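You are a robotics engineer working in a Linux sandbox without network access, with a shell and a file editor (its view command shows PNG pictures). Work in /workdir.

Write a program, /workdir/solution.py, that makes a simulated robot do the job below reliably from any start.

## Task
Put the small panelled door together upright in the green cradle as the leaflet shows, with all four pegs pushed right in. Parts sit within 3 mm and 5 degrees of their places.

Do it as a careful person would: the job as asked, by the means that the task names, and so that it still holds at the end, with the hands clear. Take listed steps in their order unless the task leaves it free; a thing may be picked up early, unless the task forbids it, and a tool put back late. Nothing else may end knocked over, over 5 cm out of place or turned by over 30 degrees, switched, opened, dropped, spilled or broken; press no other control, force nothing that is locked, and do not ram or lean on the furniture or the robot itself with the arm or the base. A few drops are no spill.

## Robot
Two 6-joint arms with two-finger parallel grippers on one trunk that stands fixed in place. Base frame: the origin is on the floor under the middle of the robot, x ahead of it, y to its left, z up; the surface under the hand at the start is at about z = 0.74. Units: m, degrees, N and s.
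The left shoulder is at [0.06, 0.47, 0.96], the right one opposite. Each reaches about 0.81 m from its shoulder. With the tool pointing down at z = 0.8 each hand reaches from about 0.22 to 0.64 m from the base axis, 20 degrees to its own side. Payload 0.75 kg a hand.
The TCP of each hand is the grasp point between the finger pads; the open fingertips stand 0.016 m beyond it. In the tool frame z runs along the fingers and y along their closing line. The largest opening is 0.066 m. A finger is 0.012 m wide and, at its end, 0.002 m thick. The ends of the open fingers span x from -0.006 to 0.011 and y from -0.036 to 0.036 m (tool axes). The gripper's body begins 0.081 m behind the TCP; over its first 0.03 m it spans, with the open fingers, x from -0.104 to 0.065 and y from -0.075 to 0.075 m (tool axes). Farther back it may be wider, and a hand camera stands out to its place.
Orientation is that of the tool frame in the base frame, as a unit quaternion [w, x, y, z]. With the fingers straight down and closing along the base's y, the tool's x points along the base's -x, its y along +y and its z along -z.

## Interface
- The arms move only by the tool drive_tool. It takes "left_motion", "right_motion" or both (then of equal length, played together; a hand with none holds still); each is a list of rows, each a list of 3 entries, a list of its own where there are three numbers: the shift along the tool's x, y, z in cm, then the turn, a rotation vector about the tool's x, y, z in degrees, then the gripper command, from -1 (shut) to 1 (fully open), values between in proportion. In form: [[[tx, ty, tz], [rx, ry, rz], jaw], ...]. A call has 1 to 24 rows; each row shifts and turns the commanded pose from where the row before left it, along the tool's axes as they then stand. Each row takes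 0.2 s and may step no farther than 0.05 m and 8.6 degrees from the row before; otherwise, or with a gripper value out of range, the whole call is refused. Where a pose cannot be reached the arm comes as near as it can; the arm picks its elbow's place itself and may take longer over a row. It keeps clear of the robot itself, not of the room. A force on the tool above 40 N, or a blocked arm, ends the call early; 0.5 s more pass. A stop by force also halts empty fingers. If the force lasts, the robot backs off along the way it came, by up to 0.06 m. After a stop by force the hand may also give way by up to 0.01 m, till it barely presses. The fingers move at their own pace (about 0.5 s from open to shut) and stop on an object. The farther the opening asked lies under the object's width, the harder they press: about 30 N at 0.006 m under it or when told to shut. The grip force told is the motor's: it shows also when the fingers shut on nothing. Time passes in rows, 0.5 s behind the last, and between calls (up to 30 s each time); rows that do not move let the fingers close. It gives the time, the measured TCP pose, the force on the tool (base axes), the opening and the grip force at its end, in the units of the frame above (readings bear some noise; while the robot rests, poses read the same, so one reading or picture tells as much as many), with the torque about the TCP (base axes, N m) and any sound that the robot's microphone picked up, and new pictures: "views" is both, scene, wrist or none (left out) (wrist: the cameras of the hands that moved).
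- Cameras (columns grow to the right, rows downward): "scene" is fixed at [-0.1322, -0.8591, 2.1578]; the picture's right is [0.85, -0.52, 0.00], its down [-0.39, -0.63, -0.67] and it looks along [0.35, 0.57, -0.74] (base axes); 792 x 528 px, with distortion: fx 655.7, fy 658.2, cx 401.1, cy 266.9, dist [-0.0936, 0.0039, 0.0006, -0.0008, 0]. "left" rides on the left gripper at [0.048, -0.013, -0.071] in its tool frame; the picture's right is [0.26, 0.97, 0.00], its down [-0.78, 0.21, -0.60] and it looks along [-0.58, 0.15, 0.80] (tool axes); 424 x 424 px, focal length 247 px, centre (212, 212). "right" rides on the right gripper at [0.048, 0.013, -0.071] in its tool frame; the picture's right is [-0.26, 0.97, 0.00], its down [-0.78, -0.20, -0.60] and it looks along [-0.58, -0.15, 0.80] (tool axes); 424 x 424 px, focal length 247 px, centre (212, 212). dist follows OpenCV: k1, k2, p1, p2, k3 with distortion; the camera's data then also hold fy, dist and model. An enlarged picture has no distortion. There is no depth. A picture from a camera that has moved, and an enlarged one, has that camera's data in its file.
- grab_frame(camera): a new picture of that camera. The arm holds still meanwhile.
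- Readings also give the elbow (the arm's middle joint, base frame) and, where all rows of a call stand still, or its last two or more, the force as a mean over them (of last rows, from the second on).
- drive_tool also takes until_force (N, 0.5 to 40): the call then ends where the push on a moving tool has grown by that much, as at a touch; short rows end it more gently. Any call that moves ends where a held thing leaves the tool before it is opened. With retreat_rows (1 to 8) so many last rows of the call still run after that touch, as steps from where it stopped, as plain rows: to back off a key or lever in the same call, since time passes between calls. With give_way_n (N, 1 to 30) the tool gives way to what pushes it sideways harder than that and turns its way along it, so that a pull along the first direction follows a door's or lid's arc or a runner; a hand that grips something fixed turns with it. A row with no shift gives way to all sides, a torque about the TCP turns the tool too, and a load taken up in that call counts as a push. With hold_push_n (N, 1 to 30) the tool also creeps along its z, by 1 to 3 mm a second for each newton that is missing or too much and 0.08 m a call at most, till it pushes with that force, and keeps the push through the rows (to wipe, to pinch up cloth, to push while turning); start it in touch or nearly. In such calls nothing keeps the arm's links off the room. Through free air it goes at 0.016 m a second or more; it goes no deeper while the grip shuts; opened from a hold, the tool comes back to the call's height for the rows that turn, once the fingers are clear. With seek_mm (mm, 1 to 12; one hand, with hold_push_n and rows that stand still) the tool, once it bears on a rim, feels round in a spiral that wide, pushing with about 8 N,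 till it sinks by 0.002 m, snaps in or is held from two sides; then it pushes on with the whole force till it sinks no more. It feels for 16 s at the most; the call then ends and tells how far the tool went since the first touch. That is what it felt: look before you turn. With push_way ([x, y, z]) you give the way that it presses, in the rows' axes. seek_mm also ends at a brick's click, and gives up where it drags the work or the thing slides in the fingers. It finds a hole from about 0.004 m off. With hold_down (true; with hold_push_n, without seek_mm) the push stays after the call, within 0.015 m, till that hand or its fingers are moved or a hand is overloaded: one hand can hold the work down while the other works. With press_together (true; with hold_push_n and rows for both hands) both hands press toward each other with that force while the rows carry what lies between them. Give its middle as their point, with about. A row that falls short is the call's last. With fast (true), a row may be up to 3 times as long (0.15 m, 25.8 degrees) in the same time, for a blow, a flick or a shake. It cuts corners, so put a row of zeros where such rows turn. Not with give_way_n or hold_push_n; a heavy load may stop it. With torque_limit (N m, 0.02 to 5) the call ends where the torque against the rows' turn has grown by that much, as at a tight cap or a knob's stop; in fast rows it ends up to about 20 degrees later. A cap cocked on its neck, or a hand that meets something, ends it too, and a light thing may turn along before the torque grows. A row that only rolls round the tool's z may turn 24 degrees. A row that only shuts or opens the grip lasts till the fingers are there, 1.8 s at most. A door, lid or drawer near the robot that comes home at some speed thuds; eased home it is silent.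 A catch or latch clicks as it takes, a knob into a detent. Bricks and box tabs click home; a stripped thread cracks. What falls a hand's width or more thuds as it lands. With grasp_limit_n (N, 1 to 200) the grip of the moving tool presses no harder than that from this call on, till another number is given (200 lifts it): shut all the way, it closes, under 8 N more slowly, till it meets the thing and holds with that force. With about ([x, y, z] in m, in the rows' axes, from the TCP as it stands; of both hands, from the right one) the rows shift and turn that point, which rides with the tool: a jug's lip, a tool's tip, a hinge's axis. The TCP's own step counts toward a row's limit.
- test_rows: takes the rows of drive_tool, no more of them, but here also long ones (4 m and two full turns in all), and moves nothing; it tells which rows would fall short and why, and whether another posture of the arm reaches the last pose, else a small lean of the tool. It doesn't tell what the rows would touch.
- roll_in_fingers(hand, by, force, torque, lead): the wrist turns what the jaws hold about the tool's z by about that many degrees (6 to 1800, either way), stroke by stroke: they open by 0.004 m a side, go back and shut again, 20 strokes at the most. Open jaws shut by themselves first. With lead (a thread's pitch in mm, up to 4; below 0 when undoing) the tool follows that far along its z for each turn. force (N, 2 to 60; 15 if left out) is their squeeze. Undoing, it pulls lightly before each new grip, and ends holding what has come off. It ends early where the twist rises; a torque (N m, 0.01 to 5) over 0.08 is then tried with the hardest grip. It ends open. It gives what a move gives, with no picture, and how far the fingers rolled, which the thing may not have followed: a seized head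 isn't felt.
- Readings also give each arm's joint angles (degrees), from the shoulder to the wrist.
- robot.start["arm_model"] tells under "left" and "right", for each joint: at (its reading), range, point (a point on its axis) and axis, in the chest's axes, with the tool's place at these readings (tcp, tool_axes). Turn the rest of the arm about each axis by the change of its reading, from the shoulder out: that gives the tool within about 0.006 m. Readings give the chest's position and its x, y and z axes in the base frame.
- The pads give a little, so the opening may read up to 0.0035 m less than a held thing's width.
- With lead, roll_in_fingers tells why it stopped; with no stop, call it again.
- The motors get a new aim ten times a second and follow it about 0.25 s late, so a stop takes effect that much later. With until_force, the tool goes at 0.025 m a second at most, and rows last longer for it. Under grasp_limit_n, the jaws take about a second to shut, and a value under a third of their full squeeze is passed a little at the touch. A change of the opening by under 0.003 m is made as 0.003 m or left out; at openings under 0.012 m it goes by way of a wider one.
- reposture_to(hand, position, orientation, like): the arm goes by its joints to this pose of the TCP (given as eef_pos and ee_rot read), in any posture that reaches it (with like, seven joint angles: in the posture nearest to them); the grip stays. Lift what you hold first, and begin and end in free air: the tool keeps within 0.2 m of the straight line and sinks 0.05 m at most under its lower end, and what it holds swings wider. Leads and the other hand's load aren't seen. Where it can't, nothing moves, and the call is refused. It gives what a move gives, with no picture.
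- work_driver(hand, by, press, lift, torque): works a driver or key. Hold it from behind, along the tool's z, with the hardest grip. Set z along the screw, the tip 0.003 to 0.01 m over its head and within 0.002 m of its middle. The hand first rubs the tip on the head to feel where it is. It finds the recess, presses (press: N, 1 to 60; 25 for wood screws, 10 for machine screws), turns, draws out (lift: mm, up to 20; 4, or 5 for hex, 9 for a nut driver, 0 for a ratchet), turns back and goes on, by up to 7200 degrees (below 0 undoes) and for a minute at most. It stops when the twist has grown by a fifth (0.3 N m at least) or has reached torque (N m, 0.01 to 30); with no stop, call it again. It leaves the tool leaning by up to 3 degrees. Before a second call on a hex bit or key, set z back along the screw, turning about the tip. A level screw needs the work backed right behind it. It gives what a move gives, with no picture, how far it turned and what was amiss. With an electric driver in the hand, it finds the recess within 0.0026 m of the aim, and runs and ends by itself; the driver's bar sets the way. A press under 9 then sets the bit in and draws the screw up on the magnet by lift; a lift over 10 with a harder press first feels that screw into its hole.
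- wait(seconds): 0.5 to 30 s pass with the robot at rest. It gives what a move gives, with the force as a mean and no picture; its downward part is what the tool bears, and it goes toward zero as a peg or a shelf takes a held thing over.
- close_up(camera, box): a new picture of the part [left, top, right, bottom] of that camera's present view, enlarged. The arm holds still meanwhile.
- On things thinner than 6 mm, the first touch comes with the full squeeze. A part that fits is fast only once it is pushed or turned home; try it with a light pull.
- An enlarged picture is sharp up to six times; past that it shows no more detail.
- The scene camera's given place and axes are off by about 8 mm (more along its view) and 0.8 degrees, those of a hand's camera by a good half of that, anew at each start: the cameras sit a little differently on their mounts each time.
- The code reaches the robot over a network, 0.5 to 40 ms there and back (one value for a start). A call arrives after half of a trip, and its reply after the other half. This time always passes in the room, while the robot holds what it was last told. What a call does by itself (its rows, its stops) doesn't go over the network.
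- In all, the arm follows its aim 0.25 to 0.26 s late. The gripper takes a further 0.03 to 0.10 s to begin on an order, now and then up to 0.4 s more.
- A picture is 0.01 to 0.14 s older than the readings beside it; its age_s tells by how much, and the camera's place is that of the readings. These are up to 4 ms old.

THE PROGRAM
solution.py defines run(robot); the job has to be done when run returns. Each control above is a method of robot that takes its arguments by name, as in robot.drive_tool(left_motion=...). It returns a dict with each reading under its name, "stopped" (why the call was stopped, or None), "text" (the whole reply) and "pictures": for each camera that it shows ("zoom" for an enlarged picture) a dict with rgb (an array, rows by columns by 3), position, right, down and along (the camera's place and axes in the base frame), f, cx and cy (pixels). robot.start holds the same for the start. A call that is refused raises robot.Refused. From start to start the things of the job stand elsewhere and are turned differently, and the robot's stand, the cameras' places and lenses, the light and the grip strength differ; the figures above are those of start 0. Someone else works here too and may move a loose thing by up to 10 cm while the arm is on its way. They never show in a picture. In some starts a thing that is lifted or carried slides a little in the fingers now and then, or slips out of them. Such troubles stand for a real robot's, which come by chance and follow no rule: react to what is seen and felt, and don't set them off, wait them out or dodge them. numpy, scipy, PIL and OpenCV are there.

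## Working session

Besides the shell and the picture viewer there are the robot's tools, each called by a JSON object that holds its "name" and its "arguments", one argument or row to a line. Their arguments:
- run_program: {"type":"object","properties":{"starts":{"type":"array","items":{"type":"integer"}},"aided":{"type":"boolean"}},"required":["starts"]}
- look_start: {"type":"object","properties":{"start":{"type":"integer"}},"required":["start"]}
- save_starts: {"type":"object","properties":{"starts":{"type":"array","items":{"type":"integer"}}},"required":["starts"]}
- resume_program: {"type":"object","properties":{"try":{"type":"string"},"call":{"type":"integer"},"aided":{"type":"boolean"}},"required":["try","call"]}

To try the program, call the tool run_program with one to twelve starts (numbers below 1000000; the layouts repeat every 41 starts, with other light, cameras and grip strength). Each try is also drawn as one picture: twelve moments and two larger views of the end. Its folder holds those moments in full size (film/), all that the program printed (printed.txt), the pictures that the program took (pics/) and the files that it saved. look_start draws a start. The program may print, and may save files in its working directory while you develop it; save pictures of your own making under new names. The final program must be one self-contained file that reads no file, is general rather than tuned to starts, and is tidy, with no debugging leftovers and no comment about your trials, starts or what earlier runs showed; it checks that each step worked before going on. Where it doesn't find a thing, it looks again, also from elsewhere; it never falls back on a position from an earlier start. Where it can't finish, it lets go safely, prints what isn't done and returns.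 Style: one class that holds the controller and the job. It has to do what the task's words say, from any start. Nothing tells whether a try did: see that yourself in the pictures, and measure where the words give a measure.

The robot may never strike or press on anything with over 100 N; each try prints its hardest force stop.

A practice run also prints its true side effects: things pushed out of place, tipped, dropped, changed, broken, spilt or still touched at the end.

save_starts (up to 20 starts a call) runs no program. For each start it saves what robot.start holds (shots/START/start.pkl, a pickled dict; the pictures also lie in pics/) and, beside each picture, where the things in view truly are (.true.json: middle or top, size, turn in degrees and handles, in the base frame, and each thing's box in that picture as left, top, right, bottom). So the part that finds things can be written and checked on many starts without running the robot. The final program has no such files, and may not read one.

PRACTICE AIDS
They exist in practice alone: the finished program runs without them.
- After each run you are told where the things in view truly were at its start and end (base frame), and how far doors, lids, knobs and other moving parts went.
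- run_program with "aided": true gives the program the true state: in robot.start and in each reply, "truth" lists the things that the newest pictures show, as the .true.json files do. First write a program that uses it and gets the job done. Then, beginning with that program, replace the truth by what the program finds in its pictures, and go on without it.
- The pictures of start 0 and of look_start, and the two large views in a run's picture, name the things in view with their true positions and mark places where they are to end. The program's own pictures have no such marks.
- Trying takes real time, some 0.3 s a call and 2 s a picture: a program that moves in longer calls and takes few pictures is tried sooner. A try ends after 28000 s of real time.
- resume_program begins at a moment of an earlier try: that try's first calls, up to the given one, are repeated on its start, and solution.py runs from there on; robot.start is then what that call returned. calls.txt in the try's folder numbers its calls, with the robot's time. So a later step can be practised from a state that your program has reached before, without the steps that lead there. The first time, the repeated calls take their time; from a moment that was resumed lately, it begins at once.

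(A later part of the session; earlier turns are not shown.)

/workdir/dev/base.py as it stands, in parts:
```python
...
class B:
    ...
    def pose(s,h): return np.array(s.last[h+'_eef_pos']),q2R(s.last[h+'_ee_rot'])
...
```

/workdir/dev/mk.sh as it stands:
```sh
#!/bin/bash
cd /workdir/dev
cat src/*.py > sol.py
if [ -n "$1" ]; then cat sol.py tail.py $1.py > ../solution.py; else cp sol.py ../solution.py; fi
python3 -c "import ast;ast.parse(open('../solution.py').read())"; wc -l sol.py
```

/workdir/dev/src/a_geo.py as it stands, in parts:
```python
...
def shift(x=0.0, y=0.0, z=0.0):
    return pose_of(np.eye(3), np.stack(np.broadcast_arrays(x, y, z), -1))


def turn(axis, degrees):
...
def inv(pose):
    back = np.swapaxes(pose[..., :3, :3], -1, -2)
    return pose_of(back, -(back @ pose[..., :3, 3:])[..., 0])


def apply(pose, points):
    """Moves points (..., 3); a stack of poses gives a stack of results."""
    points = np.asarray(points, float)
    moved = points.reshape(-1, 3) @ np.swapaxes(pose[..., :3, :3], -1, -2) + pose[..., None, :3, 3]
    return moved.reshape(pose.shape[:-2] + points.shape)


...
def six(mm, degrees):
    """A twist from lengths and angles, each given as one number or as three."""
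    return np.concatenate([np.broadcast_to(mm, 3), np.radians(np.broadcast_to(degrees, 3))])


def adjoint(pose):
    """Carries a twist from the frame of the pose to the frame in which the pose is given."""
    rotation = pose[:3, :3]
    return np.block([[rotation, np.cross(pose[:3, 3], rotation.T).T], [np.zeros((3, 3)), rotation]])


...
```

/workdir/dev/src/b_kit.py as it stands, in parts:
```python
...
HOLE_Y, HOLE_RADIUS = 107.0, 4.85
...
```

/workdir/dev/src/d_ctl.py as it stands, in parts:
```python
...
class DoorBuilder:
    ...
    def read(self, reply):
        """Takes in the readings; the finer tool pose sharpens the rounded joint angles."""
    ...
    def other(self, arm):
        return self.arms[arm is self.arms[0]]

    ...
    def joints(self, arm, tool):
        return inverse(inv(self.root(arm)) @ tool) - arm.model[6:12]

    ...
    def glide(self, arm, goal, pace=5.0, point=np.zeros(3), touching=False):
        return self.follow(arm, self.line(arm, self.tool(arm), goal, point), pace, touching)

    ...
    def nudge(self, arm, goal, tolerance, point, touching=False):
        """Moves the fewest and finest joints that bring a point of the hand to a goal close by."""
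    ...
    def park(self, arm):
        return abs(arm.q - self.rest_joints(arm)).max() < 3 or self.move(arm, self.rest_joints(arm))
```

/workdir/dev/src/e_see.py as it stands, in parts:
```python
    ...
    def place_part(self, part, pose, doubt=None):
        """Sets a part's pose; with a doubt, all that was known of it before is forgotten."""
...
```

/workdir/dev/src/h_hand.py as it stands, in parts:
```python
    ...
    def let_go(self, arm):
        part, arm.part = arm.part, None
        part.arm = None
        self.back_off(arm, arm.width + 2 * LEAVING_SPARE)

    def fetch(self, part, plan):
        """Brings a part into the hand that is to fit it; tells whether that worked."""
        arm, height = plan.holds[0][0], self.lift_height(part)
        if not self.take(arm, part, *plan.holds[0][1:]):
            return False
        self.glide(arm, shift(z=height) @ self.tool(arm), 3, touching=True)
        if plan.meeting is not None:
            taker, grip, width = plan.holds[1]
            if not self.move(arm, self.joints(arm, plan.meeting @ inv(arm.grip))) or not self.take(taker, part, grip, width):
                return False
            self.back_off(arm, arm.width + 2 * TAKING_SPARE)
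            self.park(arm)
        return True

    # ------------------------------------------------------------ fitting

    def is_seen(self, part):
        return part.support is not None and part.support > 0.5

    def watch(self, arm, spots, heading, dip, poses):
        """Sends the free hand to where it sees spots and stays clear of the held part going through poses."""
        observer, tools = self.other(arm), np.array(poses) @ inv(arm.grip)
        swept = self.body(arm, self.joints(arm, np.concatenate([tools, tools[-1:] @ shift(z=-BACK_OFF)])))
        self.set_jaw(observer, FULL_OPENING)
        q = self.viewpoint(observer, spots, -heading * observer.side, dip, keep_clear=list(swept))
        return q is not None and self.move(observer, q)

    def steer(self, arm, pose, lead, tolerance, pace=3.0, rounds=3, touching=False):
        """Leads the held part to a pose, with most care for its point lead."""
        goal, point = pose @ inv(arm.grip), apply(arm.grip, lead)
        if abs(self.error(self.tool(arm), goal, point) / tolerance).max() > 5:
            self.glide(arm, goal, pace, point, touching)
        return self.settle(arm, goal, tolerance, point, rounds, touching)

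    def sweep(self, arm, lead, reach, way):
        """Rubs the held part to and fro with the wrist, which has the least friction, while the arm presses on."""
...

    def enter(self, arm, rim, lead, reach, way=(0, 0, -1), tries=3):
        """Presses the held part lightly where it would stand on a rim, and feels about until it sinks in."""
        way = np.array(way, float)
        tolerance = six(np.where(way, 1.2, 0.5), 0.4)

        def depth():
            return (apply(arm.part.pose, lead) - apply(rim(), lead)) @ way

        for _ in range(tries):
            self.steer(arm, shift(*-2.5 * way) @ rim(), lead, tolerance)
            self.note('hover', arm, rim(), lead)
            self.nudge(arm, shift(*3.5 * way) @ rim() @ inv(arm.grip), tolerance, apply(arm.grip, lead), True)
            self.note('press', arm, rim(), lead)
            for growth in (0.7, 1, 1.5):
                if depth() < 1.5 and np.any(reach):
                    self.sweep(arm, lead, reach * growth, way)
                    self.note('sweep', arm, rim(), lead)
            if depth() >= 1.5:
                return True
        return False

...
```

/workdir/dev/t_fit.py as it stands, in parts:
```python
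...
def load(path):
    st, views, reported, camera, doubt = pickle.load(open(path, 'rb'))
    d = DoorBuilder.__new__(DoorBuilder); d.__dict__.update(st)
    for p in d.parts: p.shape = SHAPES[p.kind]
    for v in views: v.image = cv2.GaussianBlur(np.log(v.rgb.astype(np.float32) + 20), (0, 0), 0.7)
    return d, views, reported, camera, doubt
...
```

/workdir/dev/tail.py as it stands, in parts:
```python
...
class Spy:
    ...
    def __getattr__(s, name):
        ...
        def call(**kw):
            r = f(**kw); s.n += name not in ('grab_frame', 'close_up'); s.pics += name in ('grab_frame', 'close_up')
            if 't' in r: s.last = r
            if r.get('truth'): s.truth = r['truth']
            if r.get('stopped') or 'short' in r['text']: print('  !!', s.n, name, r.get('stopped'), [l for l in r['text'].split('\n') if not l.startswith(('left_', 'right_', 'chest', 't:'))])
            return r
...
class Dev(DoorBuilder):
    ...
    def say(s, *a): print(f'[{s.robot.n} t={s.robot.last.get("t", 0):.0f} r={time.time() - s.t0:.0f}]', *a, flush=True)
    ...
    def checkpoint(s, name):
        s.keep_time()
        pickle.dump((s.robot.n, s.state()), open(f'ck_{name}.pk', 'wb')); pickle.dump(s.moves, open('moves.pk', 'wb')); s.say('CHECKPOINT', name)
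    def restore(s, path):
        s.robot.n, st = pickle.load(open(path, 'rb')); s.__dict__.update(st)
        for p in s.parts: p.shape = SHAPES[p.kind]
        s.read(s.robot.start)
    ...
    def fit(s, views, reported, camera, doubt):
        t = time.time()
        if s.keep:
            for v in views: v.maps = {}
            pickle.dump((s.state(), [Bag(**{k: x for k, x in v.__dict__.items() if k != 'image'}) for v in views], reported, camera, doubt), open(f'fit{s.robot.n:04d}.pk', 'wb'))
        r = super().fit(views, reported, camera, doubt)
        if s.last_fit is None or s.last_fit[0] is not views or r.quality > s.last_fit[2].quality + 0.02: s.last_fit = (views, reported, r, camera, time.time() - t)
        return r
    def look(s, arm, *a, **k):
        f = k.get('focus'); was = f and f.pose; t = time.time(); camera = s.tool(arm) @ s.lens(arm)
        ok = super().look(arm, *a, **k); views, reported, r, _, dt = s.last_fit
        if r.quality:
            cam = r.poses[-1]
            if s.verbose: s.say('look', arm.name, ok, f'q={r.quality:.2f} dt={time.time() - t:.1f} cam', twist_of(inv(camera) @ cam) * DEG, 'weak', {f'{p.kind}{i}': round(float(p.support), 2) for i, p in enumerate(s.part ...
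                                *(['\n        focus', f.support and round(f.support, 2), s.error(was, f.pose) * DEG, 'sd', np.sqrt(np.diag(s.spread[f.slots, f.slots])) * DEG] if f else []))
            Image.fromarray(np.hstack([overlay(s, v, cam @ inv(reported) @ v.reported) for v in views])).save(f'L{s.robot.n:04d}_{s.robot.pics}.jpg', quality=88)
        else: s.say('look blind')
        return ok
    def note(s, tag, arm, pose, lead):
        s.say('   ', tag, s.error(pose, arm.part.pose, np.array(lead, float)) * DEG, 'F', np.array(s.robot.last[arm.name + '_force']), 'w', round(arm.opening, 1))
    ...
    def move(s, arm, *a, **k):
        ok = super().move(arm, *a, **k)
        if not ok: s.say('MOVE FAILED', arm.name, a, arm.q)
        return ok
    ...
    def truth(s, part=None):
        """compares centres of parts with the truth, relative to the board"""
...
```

```bash
cd /workdir/dev; python3 - <<'EOF'
p='tail.py'; s=open(p).read()
s=s.replace("s.n += name not in ('grab_frame', 'close_up'); s.pics += name in ('grab_frame', 'close_up')","s.n += 1").replace("f'L{s.robot.n:04d}_{s.robot.pics}.jpg'","f'L{s.robot.n:04d}.jpg'")
open(p,'w').write(s)
p='src/h_hand.py'; s=open(p).read()
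a=s.index("    def enter("); b=s.index("    def note(")
s=s[:a]+'''    def enter(self, arm, rim, lead, reach, way=(0, 0, -1), tries=3, guided=False):
        """Presses the held part lightly where it would stand on a rim, and feels about until it sinks in."""
        way = np.array(way, float)
        tolerance = six(np.where(way, 1.2, 0.5), 0.4)

        def depth():
            return (apply(arm.part.pose, lead) - apply(rim, lead)) @ way

        for attempt in range(tries):
            if attempt or not guided:
                self.steer(arm, shift(*-2.5 * way) @ rim, lead, tolerance, rounds=1 if guided else 3)
                self.note('hover', arm, rim, lead)
            goal, point = shift(*3.5 * way) @ rim @ inv(arm.grip), apply(arm.grip, lead)
            if depth() < -6 or guided and not attempt:
                self.glide(arm, goal, 2, point, True)
            else:
                self.nudge(arm, goal, tolerance, point, True)
            self.note('press', arm, rim, lead)
            for growth in (0.7, 1, 1.5):
                if depth() < 1.5 and np.any(reach):
                    self.sweep(arm, lead, reach * growth, way)
                    self.note('sweep', arm, rim, lead)
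            if depth() >= 1.5:
                return True
        return False

    def misplacement(self, part, pose):
        """How far the farthest corner of a part lies from where it would at a pose, along each axis."""
        return abs(apply(part.pose, part.shape.hull) - apply(pose, part.shape.hull)).max((0, 1))

'''+s[b:]
s=s.replace("""            self.park(arm)
        return True
""","""            self.park(arm)
        carry = adjoint(plan.twin)
        self.spread[part.slots, :] = carry @ self.spread[part.slots, :]
        self.spread[:, part.slots] = self.spread[:, part.slots] @ carry.T
        self.place_part(part, part.pose @ inv(plan.twin))
        return True
""")
open(p,'w').write(s)
EOF
cat > src/i_job.py <<'EOF'

    # ------------------------------------------------------------ the joints of the door

    def level(self, pose, height):
        """An upright pose at a height, with the place and the heading of another."""
        return shift(pose[X, 3], pose[Y, 3], height) @ turn(Z, np.degrees(np.arctan2(-pose[X, Y], pose[Y, Y])))

    def inspect(self, arm, spots, field=70):
        """Lets the free hand's camera measure the held part against the others."""
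        return self.look(self.other(arm), spots, field, focus=arm.part) and self.is_seen(arm.part)

    def fit_bottom_rail(self, arm, step, lift):
        side, lead = self.other(arm).side, np.zeros(3)
        spots = [(0, 120 * side, 50), (0, -110 * side, 50)]
        if not self.watch(arm, spots[:1] * 3 + [(0, 0, 55)], 60, 35, step.seat() @ np.array(step.way)):
            return False
        for way in step.way[:2]:
            self.steer(arm, step.seat() @ way, lead, six(1.5, 0.6))
            if not self.inspect(arm, spots):
                return False
        if not self.enter(arm, step.seat() @ shift(0.5, 0, 9), lead, six((0.8, 1.2, 0), (0, 0, 0.3))):
            return False
        self.steer(arm, step.seat() @ shift(z=lift), lead, six((3, 3, 0.8), 1), 1.5, 2)
        return self.inspect(arm, spots) and self.misplacement(arm.part, step.seat() @ shift(z=lift))[Z] < 8.5 - lift

    def fit_stile(self, arm, step, lift):
        lead, out = np.zeros(3), step.side
        spots = [(0, HOLE_Y * out, 80)]
        if not self.watch(arm, spots, 65, 20, step.seat() @ np.array(step.way)):
            return False
        for way in step.way[:2]:
            self.steer(arm, step.seat() @ way, lead, six(1.5, 0.5))
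            if not self.inspect(arm, spots):
                return False
        seat, reach = step.seat(), six((1.2, 0.3, 0), 0)
        if not (self.enter(arm, seat @ shift(-0.1, 1.8 * out, 44), lead, reach)
                and self.enter(arm, seat @ shift(-0.6, 1.8 * out, 39), lead, reach, guided=True)
                and self.enter(arm, seat @ shift(0.5, -0.7 * out, 9), lead, six((1.2, 1.2, 0), 0), guided=True)):
            return False
        self.steer(arm, seat @ shift(z=lift), lead, six((3, 3, 0.8), 1), 1.5, 2)
        return self.inspect(arm, spots) and self.misplacement(arm.part, seat)[Z] < 5 + lift

    def steps(self):
        cradle, rail, top, outer_stile, inner_stile, muntin = self.parts[1:7]

        def step(part, fit, seat, way, releases=(0,), width=None, side=0):
            return Bag(part=part, fit=fit, seat=seat, way=way + [np.eye(4)], releases=releases, width=width, side=side)

        yield step(rail, self.fit_bottom_rail, lambda: self.level(cradle.pose, 36), [shift(-5, 0, 50), shift(-2.5, 0, 13)], (0, 2, 4, 6))
        for stile, side in ((outer_stile, -1), (inner_stile, 1)):
            yield step(stile, self.fit_stile, lambda: self.level(rail.pose @ shift(y=HOLE_Y * side), 36),
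                       [shift(0, 2 * side, 58), shift(0, 2 * side, 48)], (0, 3), side=side)

    def do(self, step):
        part = step.part
        plan = self.plan(part, step)
        if plan is None or not self.fetch(part, plan):
            return False
        arm = part.arm
        if not self.move(arm, self.joints(arm, step.seat() @ step.way[0] @ inv(arm.grip))) or not step.fit(arm, step, plan.lift):
            return False
        self.let_go(arm)
        self.place_part(part, step.seat(), six((0.5, 0.6, 0.15), (0.15, 0.1, 0.3)))
        return self.look(self.other(arm), [part.pose[:3, 3]], focus=part)
EOF
cat > x5.py <<'EOF'

def run(robot):
    d = Dev(robot); d.restore('/workdir/runs/013_start0/ck_survey.pk')
    for k, step in enumerate(d.steps()):
        ok = d.do(step); d.say('STEP', k, ok, d.truth(step.part))
        if not ok: break
        d.checkpoint(f'{k}')
EOF
./mk.sh x5
```

```text
1280 sol.py
```

{"name": "resume_program", "arguments": {
  "try": "013_start0",
  "call": 44,
  "aided": true
}}

```text
start 0: the program ran to its end; ended at 458 s after 131 calls; force stops 0; side effects: none; picture: runs/015_start0/film.png
truly, at the start (base frame, m): wide bottom rail middle [0.42, 0.02, 0.781], turned -90.0 degrees; narrow top rail middle [0.355, 0.02, 0.777], turned -90.0 degrees; oak stile middle [0.56, 0.37, 0.864], turned -90.0 degrees; oak stile middle [0.56, 0.295, 0.864], turned -90.0 degrees; oak muntin middle [0.56, 0.225, 0.832], turned -90.0 degrees; walnut panel middle [0.49, -0.205, 0.833], turned -90.0 degrees; maple panel middle [0.49, -0.295, 0.833], turned -90.0 degrees; maple panel middle [0.57, -0.205, 0.833], turned -90.0 degrees; walnut panel middle [0.57, -0.295, 0.833], turned -90.0 degrees; walnut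 peg middle [0.43, 0.355, 0.775], turned -90.0 degrees; walnut peg middle [0.43, 0.305, 0.775], turned -90.0 degrees; walnut peg middle [0.43, 0.255, 0.775], turned -90.0 degrees; walnut peg middle [0.43, 0.205, 0.775], turned -90.0 degrees; door cradle middle [0.52, 0.02, 0.797], turned -90.0 degrees; panelled door kit board middle [0.47, 0.02, 0.767], turned -90.0 degrees
truly, at the end (base frame, m): wide bottom rail middle [0.521, 0.019, 0.817], turned -90.0 degrees; narrow top rail middle [0.355, 0.02, 0.777], turned -90.0 degrees; oak stile middle [0.52, -0.087, 0.9], turned -90.0 degrees; oak stile middle [0.521, 0.127, 0.9], turned -90.0 degrees; oak muntin middle [0.56, 0.225, 0.832], turned -90.0 degrees; walnut panel middle [0.49, -0.205, 0.833], turned -90.0 degrees; maple panel middle [0.49, -0.295, 0.833], turned -90.0 degrees; maple panel middle [0.57, -0.205, 0.833], turned -90.0 degrees; walnut panel middle [0.57, -0.295, 0.833], turned -90.0 degrees; walnut peg middle [0.43, 0.355, 0.775], turned -90.0 degrees; walnut peg middle [0.43, 0.305, 0.775], turned -90.0 degrees; walnut peg middle [0.43, 0.255, 0.775], turned -90.0 degrees; walnut peg middle [0.43, 0.205, 0.775], turned -90.0 degrees; door cradle middle [0.521, 0.02, 0.797], turned -90.0 degrees; panelled door kit board middle [0.47, 0.02, 0.767], turned -90.0 degrees; panelled door leaflet middle [0.817, 0.009, 0.873], turned -88.0 degrees
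eak {} 
        focus 0.78 [-0.25 -0.09 -0.25  0.01  0.03 -0.03] sd [0.12 0.25 0.16 0.16 0.08 0.1 ]
[130 t=355 r=284] look right True q=0.85 dt=1.6 cam [ 0.04 -0.01  0.06  0.01  0.01  0.  ] weak {} 
        focus 0.76 [ 0.28 -0.32 -0.07  0.02 -0.03  0.12] sd [0.09 0.19 0.11 0.11 0.06 0.15]
[130 t=355 r=284] STEP 1 True stile true [   0. -107.  141.] yaw -89.0 tilt 90 est-true [-0.01 -0.01 -0.12] rot [ 0.02 -0.03  0.05]
[131 t=356 r=284] CHECKPOINT 1
[131 t=356 r=285] plan stile cost 3.6 lift 0.0 dt=0.7 [('left', np.float64(35.8), array([ 8.,  0., 55.]), array([ 0.87,  0.  , -0.5 ]))] None
[136 t=372 r=296] look left True q=0.89 dt=0.7 cam [-0.08  0.25 -0.04 -0.02  0.04 -0.05] weak {} 
        focus 0.86 [ 0.    0.06 -0.   -0.    0.03  0.01] sd [0.12 0.16 0.08 0.07 0.09 0.15]
[143 t=387 r=306] take left stile True support 0.864406779661017 opening 35.2 [-0.49  0.   -0.19 -0.   -0.07 -0.  ]
[153 t=414 r=338] look right True q=0.93 dt=1.4 cam [ 0.22  0.31 -0.09  0.02 -0.07 -0.04] weak {} 
        focus 0.84 [ 1.18  0.86 -0.19  0.08 -1.05  0.07] sd [0.23 0.41 0.2  0.3  0.19 0.16]
[156 t=417 r=342] look right True q=0.94 dt=1.5 cam [ 0.04  0.23 -0.19  0.03 -0.01 -0.07] weak {} 
        focus 0.91 [ 0.52  0.47 -0.25  0.17 -0.06  0.09] sd [0.16 0.29 0.15 0.24 0.15 0.12]
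[159 t=423 r=347]     hover [ 0.84  0.65  2.34  0.19 -0.1   0.24] F [ 0.5  0.  -2. ] w 35.2
[160 t=425 r=349]     press [ 1.2   0.53 -1.25  0.08 -0.24  0.32] F [0.8 0.1 0.6] w 35.2
[161 t=429 r=353]     sweep [-0.23 -0.19 -3.98  0.02  0.05 -0.13] F [ 1.6 -0.2 -0.4] w 35.2
[162 t=431 r=355]     press [ 1.28 -0.91 -0.43 -0.19 -0.39 -0.04] F [ 0.5 -1.3  1.7] w 35.2
[163 t=436 r=361]     sweep [-1.48  0.74 -4.86  0.41  0.16  0.16] F [-1.5  4.6  1.6] w 35.2
[164 t=440 r=366]     press [ 0.13  0.51 -1.08  0.02 -0.02  0.24] F [-3.7  3.3  1.3] w 35.2
[165 t=445 r=372]     sweep [ 2.12 -0.19 -2.2  -0.31 -0.55  0.29] F [-1.7  1.5  1.6] w 35.2
[170 t=450 r=382] look right True q=0.86 dt=1.1 cam [-0.51  0.08  0.83  0.07  0.02 -0.09] weak {} 
        focus 0.75 [-0.8   0.34 -0.21  0.07  0.2  -0.01] sd [0.16 0.3  0.2  0.21 0.14 0.11]
[174 t=456 r=387] look right True q=0.82 dt=1.1 cam [-0.61 -0.1   0.07  0.11 -0.07 -0.11] weak {'top rail3': 0.22, 'muntin6': 0.1} 
        focus 0.81 [-0.07  0.72 -0.04  0.   -0.01 -0.5 ] sd [0.12 0.23 0.13 0.12 0.08 0.15]
[174 t=456 r=387] STEP 2 True stile true [  1. 107. 141.] yaw -90.0 tilt 90 est-true [-1.07  1.03 -0.09] rot [ 0.   -0.01 -0.57]
[175 t=458 r=388] CHECKPOINT 2
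```

```bash
cd /workdir; head -75 runs/015_start0/printed.txt | cut -c1-220; ls runs/015_start0/*.jpg
```

```text
[44 t=128 r=1] plan bottom rail cost 4.7 lift 6.0 dt=0.8 [('left', np.int64(20), array([ 0.,  0., 39.]), array([ 0.  , -0.38, -0.92]))] None
[46 t=134 r=8] look left True q=0.91 dt=2.8 cam [-0.54 -0.36 -0.24  0.03  0.   -0.03] weak {} 
        focus 0.88 [ 0. -0. -0.  0.  0. -0.] sd [0.05 0.06 0.04 0.02 0.03 0.02]
[55 t=153 r=22] take left bottom rail True support 0.8820960698689956 opening 19.2 [0.95 0.   1.99 0.   0.24 0.  ]
[67 t=178 r=50] look right True q=0.95 dt=2.1 cam [-0.06  0.07  0.3   0.   -0.03 -0.04] weak {} 
        focus 0.93 [-0.53 -0.07  0.24  0.08  0.76  0.26] sd [0.11 0.15 0.09 0.03 0.14 0.04]
[74 t=189 r=62] look right True q=0.95 dt=2.0 cam [ 0.01 -0.05  0.25 -0.02 -0.01 -0.01] weak {} 
        focus 0.93 [ 0.13 -0.15 -0.18 -0.14 -0.09 -0.02] sd [0.09 0.13 0.1  0.04 0.1  0.03]
[77 t=195 r=70]     hover [-0.93  0.67 -2.74  0.16  0.06 -0.08] F [11.9 -9.2 -1.8] w 19.2
[78 t=196 r=71]     press [-0.25 -0.11 -5.03 -0.03 -0.19 -0.12] F [-6.2  4.2 -0.1] w 19.2
[83 t=200 r=79] look right True q=0.95 dt=2.5 cam [-0.01 -0.01  0.18 -0.01  0.    0.01] weak {} 
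        focus 0.93 [-0.03 -0.07  0.03 -0.13 -0.08  0.07] sd [0.08 0.13 0.08 0.02 0.07 0.02]
[87 t=207 r=85] look right True q=0.94 dt=1.9 cam [-0.05 -0.05  0.11 -0.01  0.   -0.03] weak {} 
        focus 0.95 [-0.26  0.32 -0.01  0.04 -0.02 -0.06] sd [0.18 0.29 0.12 0.07 0.09 0.09]
[87 t=207 r=86] STEP 0 True bottom rail true [ 0.  1. 58.] yaw -90.0 tilt 90 est-true [-0.21 -0.78 -0.01] rot [ 0.04 -0.02 -0.05]
[88 t=209 r=86] CHECKPOINT 0
[88 t=209 r=87] plan stile cost 4.2 lift 0.0 dt=0.9 [('left', np.float64(20.0), array([ 0.,  8., 75.]), array([ 0.  , -0.79, -0.61]))] None
[96 t=255 r=143] look left True q=0.76 dt=3.1 cam [-0.21 -0.68 -0.91 -0.17  0.06 -0.03] weak {'peg13': 0.46, 'peg14': 0.46} 
        focus 0.66 [ 0.15 -0.02 -1.79  0.47 -0.25  0.4 ] sd [0.35 1.13 1.66 0.5  0.17 0.22]
[100 t=266 r=151] take left stile True support 0.6616161616161617 opening 19.2 [ 0.55  0.   -0.11  0.   -0.05  0.  ]
[114 t=328 r=246] look right True q=0.88 dt=1.5 cam [ 0.09 -0.13 -0.1   0.02  0.04  0.03] weak {'stile5': 0.4} 
        focus 0.85 [ 0.29  1.86  1.17  0.45 -0.11 -0.15] sd [0.17 0.35 0.18 0.3  0.14 0.15]
[118 t=333 r=255] look right True q=0.88 dt=1.7 cam [ 0.07 -0.16 -0.14 -0.01  0.02 -0.03] weak {'stile5': 0.44} 
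        focus 0.83 [ 0.22 -0.    0.14 -0.05  0.04 -0.06] sd [0.12 0.25 0.14 0.23 0.11 0.1 ]
[118 t=333 r=255]     hover [ 0.01 -0.07  2.96 -0.02  0.12 -0.18] F [-7.7  6.  -1.9] w 19.2
[119 t=336 r=258]     press [ 0.43  1.2  -6.71  0.33  0.32  0.2 ] F [ 8.1 -6.  -2.1] w 19.2
[120 t=338 r=260]     press [ 0.71  1.   -5.34  0.18  0.35  0.43] F [13.4 -9.5 -2. ] w 19.2
[121 t=342 r=267]     press [ 0.37  0.68 -4.56  0.22  0.12  0.25] F [ 5.1 -4.7  0.7] w 19.2
[126 t=348 r=277] look right True q=0.83 dt=1.7 cam [ 0.09 -0.04  0.01 -0.02  0.02 -0.07] weak {} 
        focus 0.78 [-0.25 -0.09 -0.25  0.01  0.03 -0.03] sd [0.12 0.25 0.16 0.16 0.08 0.1 ]
[130 t=355 r=284] look right True q=0.85 dt=1.6 cam [ 0.04 -0.01  0.06  0.01  0.01  0.  ] weak {} 
        focus 0.76 [ 0.28 -0.32 -0.07  0.02 -0.03  0.12] sd [0.09 0.19 0.11 0.11 0.06 0.15]
[130 t=355 r=284] STEP 1 True stile true [   0. -107.  141.] yaw -89.0 tilt 90 est-true [-0.01 -0.01 -0.12] rot [ 0.02 -0.03  0.05]
[131 t=356 r=284] CHECKPOINT 1
[131 t=356 r=285] plan stile cost 3.6 lift 0.0 dt=0.7 [('left', np.float64(35.8), array([ 8.,  0., 55.]), array([ 0.87,  0.  , -0.5 ]))] None
[136 t=372 r=296] look left True q=0.89 dt=0.7 cam [-0.08  0.25 -0.04 -0.02  0.04 -0.05] weak {} 
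        focus 0.86 [ 0.    0.06 -0.   -0.    0.03  0.01] sd [0.12 0.16 0.08 0.07 0.09 0.15]
[143 t=387 r=306] take left stile True support 0.864406779661017 opening 35.2 [-0.49  0.   -0.19 -0.   -0.07 -0.  ]
[153 t=414 r=338] look right True q=0.93 dt=1.4 cam [ 0.22  0.31 -0.09  0.02 -0.07 -0.04] weak {} 
        focus 0.84 [ 1.18  0.86 -0.19  0.08 -1.05  0.07] sd [0.23 0.41 0.2  0.3  0.19 0.16]
[156 t=417 r=342] look right True q=0.94 dt=1.5 cam [ 0.04  0.23 -0.19  0.03 -0.01 -0.07] weak {} 
        focus 0.91 [ 0.52  0.47 -0.25  0.17 -0.06  0.09] sd [0.16 0.29 0.15 0.24 0.15 0.12]
[159 t=423 r=347]     hover [ 0.84  0.65  2.34  0.19 -0.1   0.24] F [ 0.5  0.  -2. ] w 35.2
[160 t=425 r=349]     press [ 1.2   0.53 -1.25  0.08 -0.24  0.32] F [0.8 0.1 0.6] w 35.2
[161 t=429 r=353]     sweep [-0.23 -0.19 -3.98  0.02  0.05 -0.13] F [ 1.6 -0.2 -0.4] w 35.2
[162 t=431 r=355]     press [ 1.28 -0.91 -0.43 -0.19 -0.39 -0.04] F [ 0.5 -1.3  1.7] w 35.2
[163 t=436 r=361]     sweep [-1.48  0.74 -4.86  0.41  0.16  0.16] F [-1.5  4.6  1.6] w 35.2
[164 t=440 r=366]     press [ 0.13  0.51 -1.08  0.02 -0.02  0.24] F [-3.7  3.3  1.3] w 35.2
[165 t=445 r=372]     sweep [ 2.12 -0.19 -2.2  -0.31 -0.55  0.29] F [-1.7  1.5  1.6] w 35.2
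[170 t=450 r=382] look right True q=0.86 dt=1.1 cam [-0.51  0.08  0.83  0.07  0.02 -0.09] weak {} 
        focus 0.75 [-0.8   0.34 -0.21  0.07  0.2  -0.01] sd [0.16 0.3  0.2  0.21 0.14 0.11]
[174 t=456 r=387] look right True q=0.82 dt=1.1 cam [-0.61 -0.1   0.07  0.11 -0.07 -0.11] weak {'top rail3': 0.22, 'muntin6': 0.1} 
        focus 0.81 [-0.07  0.72 -0.04  0.   -0.01 -0.5 ] sd [0.12 0.23 0.13 0.12 0.08 0.15]
[174 t=456 r=387] STEP 2 True stile true [  1. 107. 141.] yaw -90.0 tilt 90 est-true [-1.07  1.03 -0.09] rot [ 0.   -0.01 -0.57]
[175 t=458 r=388] CHECKPOINT 2
runs/015_start0/L0046.jpg
runs/015_start0/L0067.jpg
runs/015_start0/L0074.jpg
runs/015_start0/L0083.jpg
runs/015_start0/L0087.jpg
runs/015_start0/L0096.jpg
runs/015_start0/L0114.jpg
runs/015_start0/L0118.jpg
runs/015_start0/L0126.jpg
runs/015_start0/L0130.jpg
runs/015_start0/L0136.jpg
runs/015_start0/L0153.jpg
runs/015_start0/L0156.jpg
runs/015_start0/L0170.jpg
runs/015_start0/L0174.jpg
```

View /workdir/runs/015_start0/film.png

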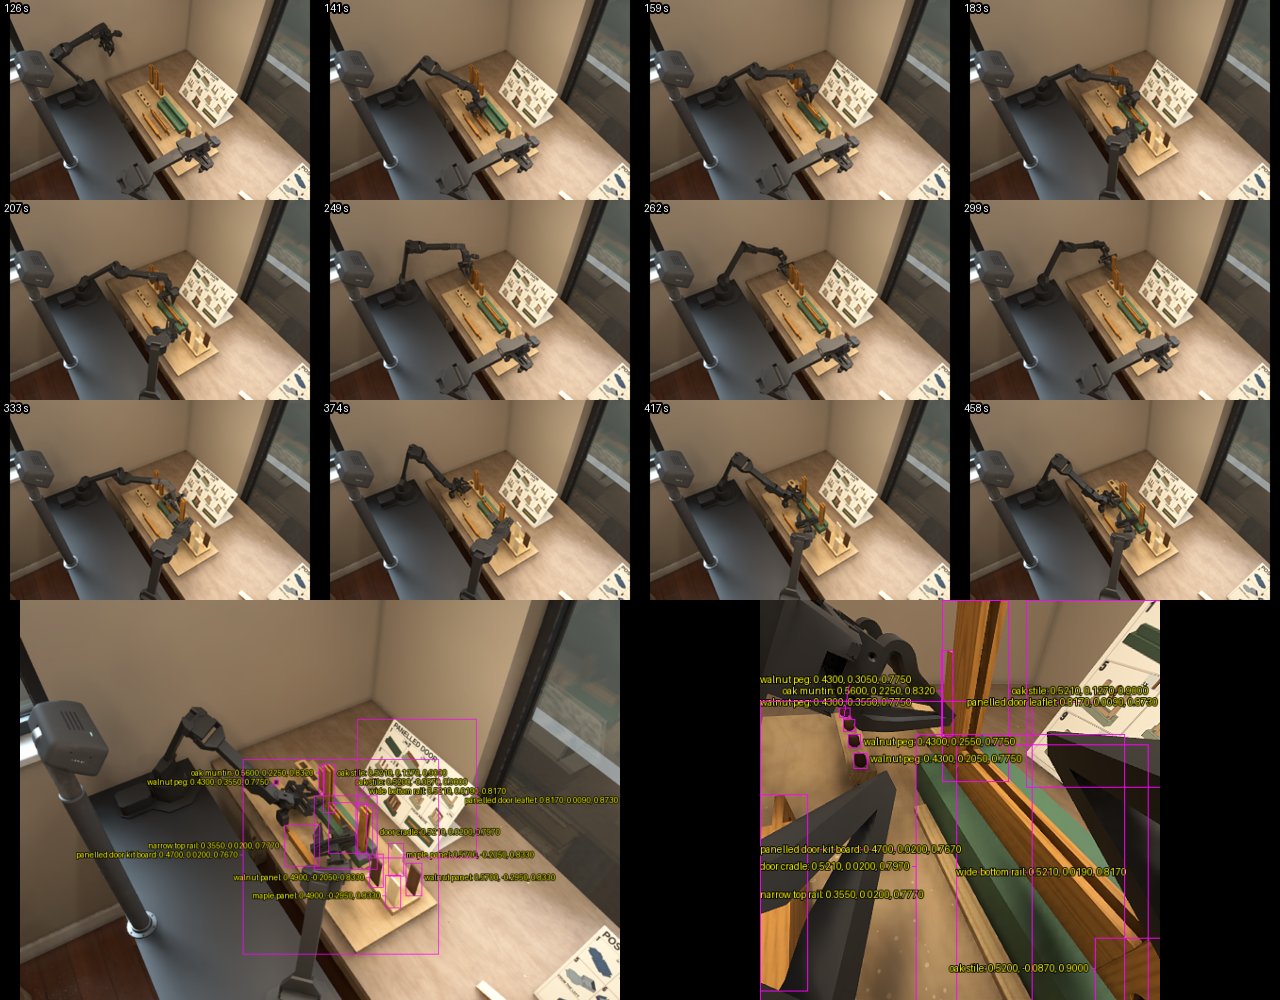

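```bash
cd /workdir; sed -n 86,132p runs/015_start0/calls.txt | awk '{printf "%s:%s:%s  ", $1,$2,substr($4,1,5)}'; echo; python3 -c "
from PIL import Image
W=Image.new('RGB',(1700,1700))
for i,f in enumerate(['L0156','L0174']): W.paste(Image.open(f'runs/015_start0/{f}.jpg'),(0,850*i))
W.resize((1400,1400)).save('m.png')"; cat > /tmp/an.py <<'EOF'
import pickle, numpy as np
np.set_printoptions(precision=2, suppress=True, linewidth=200)
M = pickle.load(open('/workdir/runs/015_start0/moves.pk','rb'))
for name, start, aim, q, way, noise, w, pred in M:
    if name=='left': print(f'{w:.2f}', way.astype(int), 'moved', q-start, 'surprise', (aim-pred)*np.where(way,1,np.nan))
EOF
python3 /tmp/an.py
```

```text
86:207.1:grab_  87:207.1:close  88:208.6:wait  89:210.9:drive  90:224.4:drive  91:229.7:drive  92:231.8:drive  93:249.0:drive  94:252.3:drive  95:254.9:drive  96:254.9:grab_  97:259.1:drive  98:262.3:drive  99:264.1:drive  100:265.6:drive  101:271.0:drive  102:281.9:drive  103:298.8:drive  104:301.3:drive  105:304.5:drive  106:309.8:drive  107:315.3:drive  108:316.6:drive  109:318.8:drive  110:321.7:drive  111:325.3:drive  112:327.8:drive  113:327.9:grab_  114:327.9:close  115:330.4:drive  116:333.1:drive  117:333.1:grab_  118:333.2:close  119:336.1:drive  120:338.1:drive  121:342.5:drive  122:344.8:drive  123:346.6:drive  124:348.3:drive  125:348.3:grab_  126:348.4:close  127:350.4:drive  128:354.6:drive  129:354.6:grab_  130:354.6:close  131:356.1:wait  132:358.4:drive  
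0.00 [-1  1 -1 -1 -1  1] moved [-47.7   56.9  -23.33 -22.9  -48.    54.53] surprise [ 0.03 -0.14  0.21 -0.39  0.    0.25]
0.00 [-1  1 -1 -1 -1  1] moved [-1.3   5.8  -2.18 -1.41 -4.06  0.72] surprise [-0.1  -0.2   0.62  0.26 -0.15 -0.21]
0.00 [-1 -1  1  1 -1 -1] moved [-0.02 -0.19  0.59  0.05 -0.33 -0.03] surprise [-0.07  0.02 -0.03  0.19  0.24 -0.15]
0.00 [-1  1 -1 -1 -1 -1] moved [-0.78  3.26 -1.42 -0.23 -1.46  0.  ] surprise [-0.09  0.19 -0.16  0.05 -0.33 -0.13]
0.00 [ 0  1  0 -1 -1  1] moved [ 0.   -0.02  0.02 -0.06  0.12  0.21] surprise [  nan  0.1    nan -0.09 -0.36 -0.11]
0.00 [ 0  1  0 -1 -1 -1] moved [-0.02  0.38 -0.06  0.13 -0.52 -0.29] surprise [  nan -0.29   nan -0.23  0.14  0.21]
0.00 [ 0 -1  0 -1  1  1] moved [ 0.    0.06 -0.04 -0.14  0.01  0.04] surprise [  nan -0.19   nan  0.07  0.08  0.02]
0.00 [ 0 -1  0  1  1  0] moved [ 0.01 -0.3  -0.03 -0.05  0.33  0.21] surprise [  nan  0.21   nan  0.09 -0.26   nan]
0.11 [ 1  1 -1  1  1 -1] moved [  3.56   9.33 -42.96   3.98  33.31  -8.52] surprise [ 0.01 -0.69  0.97 -0.35 -0.55  0.39]
0.11 [ 1  1  1 -1 -1  1] moved [ 3.12  5.79  1.12 -1.11 -5.45  5.23] surprise [ 0.03 -0.73 -0.13  0.03  0.37 -0.14]
0.11 [ 0 -1  0  0  1 -1] moved [-0.   -0.77 -0.25  0.22  0.52 -0.42] surprise [  nan  0.16   nan   nan -0.26  0.3 ]
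0.11 [ 0  1  0 -1 -1  1] moved [ 0.02 -0.16 -0.35 -0.04  0.29  0.2 ] surprise [  nan  0.3    nan -0.05 -0.34 -0.08]
0.11 [ 0  0  1 -1 -1  1] moved [ 0.01  0.1   1.13  0.01 -0.83  0.11] surprise [  nan   nan -0.19 -0.12  0.12 -0.06]
0.11 [ 1  1  1 -1 -1  1] moved [ 0.3   1.28  4.91 -0.78 -6.18  2.94] surprise [-0.25 -0.51  0.36  0.29 -0.13 -0.41]
0.11 [-1 -1  1  1  0 -1] moved [-0.47 -0.23 -0.62  0.41  0.18 -0.53] surprise [ 0.23 -0.19  0.81 -0.14   nan  0.13]
0.11 [ 1  0  1 -1  1  0] moved [ 0.03 -0.19  1.48 -0.21 -0.64  0.1 ] surprise [ 0.18   nan -1.07  0.14  0.73   nan]
0.11 [ 1  0 -1  1  1  0] moved [ 0.36 -0.06 -0.88  0.    0.39  0.14] surprise [-0.17   nan  0.21  0.09  0.06   nan]
0.11 [ 0  1 -1  1  1 -1] moved [-0.02  0.68 -1.19  0.36  1.03 -0.21] surprise [  nan  0.24 -0.02 -0.19 -0.4  -0.01]
0.11 [ 0  1 -1 -1  0 -1] moved [-0.02  0.55 -0.52 -0.04  0.19 -0.16] surprise [  nan -0.3   0.24 -0.01   nan  0.08]
0.11 [ 0 -1  0  1  0  0] moved [-0.01 -0.21  1.23 -0.08 -0.97  0.42] surprise [ nan 0.11  nan 0.11  nan  nan]
0.11 [ 0  0 -1  0  1 -1] moved [ 0.03 -0.02  0.19 -0.05 -0.1   0.13] surprise [  nan   nan -0.39   nan  0.33 -0.27]
0.11 [ 0  0 -1  0  1 -1] moved [ 0.01 -0.02  0.16  0.01 -0.05  0.1 ] surprise [  nan   nan -0.33   nan  0.21 -0.21]
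0.00 [ 1 -1  1  0  1  1] moved [ 1.04 -4.9   3.29  0.01  1.49  0.42] surprise [ 0.03  0.38 -0.9    nan  0.86 -0.07]
0.00 [ 1 -1  1 -1  1 -1] moved [ 24.6  -34.66  42.96 -17.45   8.52 -69.17] surprise [ 0.04 -0.14  0.34 -0.17 -0.4   0.05]
0.00 [ 1  1  1 -1  1 -1] moved [ 26.76   6.66   4.42  -7.88   6.98 -27.71] surprise [ 0.02 -0.01  0.26  0.06 -0.29  0.14]
0.00 [-1  1 -1 -1 -1 -1] moved [ -0.83  19.76 -13.37  -7.35  -6.04 -18.47] surprise [-0.06 -0.03  0.5  -0.09 -0.12  0.16]
0.00 [-1 -1  1 -1 -1  1] moved [-1.09 -0.27  2.31 -0.64 -2.55  1.09] surprise [-0.03  0.18 -0.06 -0.03  0.05 -0.22]
0.00 [-1  1  1 -1 -1  1] moved [-2.22  1.3   0.79 -1.34 -2.76  0.4 ] surprise [-0.04 -0.03  0.47 -0.07 -0.13  0.2 ]
0.00 [ 0  0  1 -1 -1  1] moved [ 0.01  0.01  0.3  -0.1  -0.19  0.44] surprise [  nan   nan -0.06  0.02  0.14 -0.31]
0.07 [-1  1 -1  1  1 -1] moved [-1.57  0.67 -7.41  0.5   3.26 -6.78] surprise [-0.11 -0.07 -0.14 -0.28 -0.2   0.3 ]
0.07 [-1  1 -1  1 -1 -1] moved [ -8.19   6.81 -14.29   2.15  -1.53 -10.94] surprise [ 0.02 -0.04 -0.31  0.17 -0.08 -0.15]
0.07 [-1 -1 -1  1  1 -1] moved [ -5.53  -7.87 -11.     3.06   7.54 -17.34] surprise [-0.05  0.16 -0.04 -0.16  0.08 -0.15]
0.07 [-1  1 -1  1 -1 -1] moved [-33.47  21.56 -15.08   0.71 -30.28 -18.94] surprise [-0.08 -0.34 -1.2   0.36  0.66 -0.45]
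0.07 [-1 -1 -1  1  1 -1] moved [-0.03 -1.05 -1.63  0.62  0.7  -0.86] surprise [-0.01  0.96  0.07 -0.16 -0.08  0.3 ]
0.07 [ 0  1  0 -1  0  1] moved [ 0.01  1.51  1.43 -0.46 -0.39  0.58] surprise [  nan -0.51   nan  0.31   nan -0.31]
0.07 [ 0 -1 -1  1  1  0] moved [-0.   -1.2  -1.6   0.38  0.93 -0.52] surprise [  nan  0.4   0.78 -0.27 -0.84   nan]
0.07 [ 0  1  0 -1 -1  1] moved [-0.03  1.43 -0.04  0.11 -0.61 -0.4 ] surprise [  nan -0.65   nan -0.16  0.12  0.55]
0.07 [ 0  0  1 -1 -1  1] moved [-0.    0.18  2.23 -1.04 -1.54  1.8 ] surprise [  nan   nan -1.18 -0.16  0.41  0.04]
0.07 [ 0 -1  0 -1 -1  1] moved [-0.   -0.68  0.15 -0.67 -0.19  0.92] surprise [  nan -0.04   nan  0.1   0.04 -0.22]
0.07 [-1  1  1 -1 -1  1] moved [ 0.04  0.09  0.48 -0.83 -0.4   1.12] surprise [-0.13  0.26 -0.19  0.18 -0.02 -0.13]
0.07 [-1  0  1  0 -1  1] moved [ 0.02 -0.19  0.28  0.1  -0.02  0.18] surprise [-0.08   nan -0.1    nan -0.12 -0.11]
0.07 [-1  0  1 -1 -1  1] moved [-0.02  0.08 -0.05  0.09 -0.16 -0.09] surprise [-0.04   nan  0.18 -0.17  0.    0.11]
0.00 [ 1 -1  1 -1  0  1] moved [ 1.97 -7.8  11.45 -2.9  -0.38  5.19] surprise [ 0.27  0.16 -0.57  0.36   nan -0.26]
0.00 [-1 -1  1  1 -1  1] moved [ -5.77 -54.93  77.89 126.95  -3.95 123.69] surprise [ 0.08 -0.48  0.49  0.19  0.19 -0.04]
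0.00 [ 1  1  1  1 -1  1] moved [  9.16  21.73   2.15  56.61 -10.69   3.7 ] surprise [ 0.14  0.35  0.03 -0.5   0.18  0.38]
0.00 [ 1  1 -1  1 -1 -1] moved [ 3.77  7.88 -7.86  4.01 -1.42 -1.18] surprise [-0.01 -0.17  0.28  0.2  -0.09  0.02]
0.00 [ 1  1 -1  1 -1 -1] moved [ 1.67  3.77 -4.57  1.29 -1.19  0.19] surprise [ 0.05  0.1   0.17  0.61  0.06 -0.38]
0.00 [ 0  1  1  1  0 -1] moved [ 0.01  0.01 -0.01  0.48 -0.07 -0.1 ] surprise [  nan  0.08  0.12 -0.22   nan  0.01]
0.00 [ 0  1  1  0  1 -1] moved [-0.    0.04 -0.    0.51  0.16 -0.63] surprise [  nan  0.01  0.09   nan -0.07  0.53]
0.00 [ 0  0  0 -1 -1  1] moved [-0.01  0.03 -0.01 -0.03 -0.02 -0.07] surprise [  nan   nan   nan -0.34 -0.09  0.43]
0.07 [ 1 -1  1 -1 -1  1] moved [ 0.11 -7.29  2.39 -8.62 -2.86  9.69] surprise [ 0.   -0.58  0.05  0.62 -0.15 -0.43]
0.07 [-1 -1  1 -1  1 -1] moved [-7.02 -1.11  4.04 -3.27  5.62 -2.18] surprise [-0.05 -0.36  0.19 -0.07 -0.21  0.08]
0.07 [-1  1 -1 -1  1  1] moved [-17.72   3.46 -21.46 -36.13  11.21  30.89] surprise [ 0.02  0.23 -0.92 -0.64  0.22  0.33]
0.07 [ 1  1 -1  1 -1 -1] moved [ 2.72  8.4  -4.66  4.99 -2.63 -5.23] surprise [-0.05  0.04 -0.1   0.09  0.04 -0.23]
0.07 [ 1  1 -1 -1 -1 -1] moved [ 0.27  0.75 -0.04 -0.94 -1.07  0.05] surprise [-0.16  0.19 -0.04  0.32  0.2  -0.26]
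0.07 [-1  1  0  1  0 -1] moved [-0.13  0.34 -0.07  0.45  0.29 -0.38] surprise [ 0.04 -0.21   nan -0.3    nan  0.17]
0.07 [ 0 -1  0 -1 -1  1] moved [ 0.01 -0.03  0.04  0.12 -0.33 -0.2 ] surprise [  nan -0.13   nan -0.49  0.16  0.42]
0.07 [ 0 -1  0 -1  1  1] moved [ 0.   -0.   -0.09 -0.27  0.39  0.23] surprise [  nan -0.14   nan -0.18 -0.28  0.14]
0.07 [-1  1  1  1 -1 -1] moved [ 0.06  0.37  0.28  0.62 -0.37 -0.5 ] surprise [-0.1   0.11  0.11 -0.29  0.03  0.09]
0.07 [ 0  0  1 -1 -1  0] moved [ 0.   -0.02 -0.09  0.    0.24 -0.28] surprise [  nan   nan  0.21 -0.09 -0.33   nan]
0.07 [ 0  0  1  0 -1  1] moved [ 0.02 -0.03 -0.09 -0.03 -0.02  0.41] surprise [  nan   nan  0.22   nan -0.15 -0.33]
0.00 [-1 -1  1 -1  1  0] moved [-3.29 -5.02  5.19 -2.14  2.15 -0.35] surprise [ 0.07  0.01 -0.19 -0.09  0.16   nan]
```

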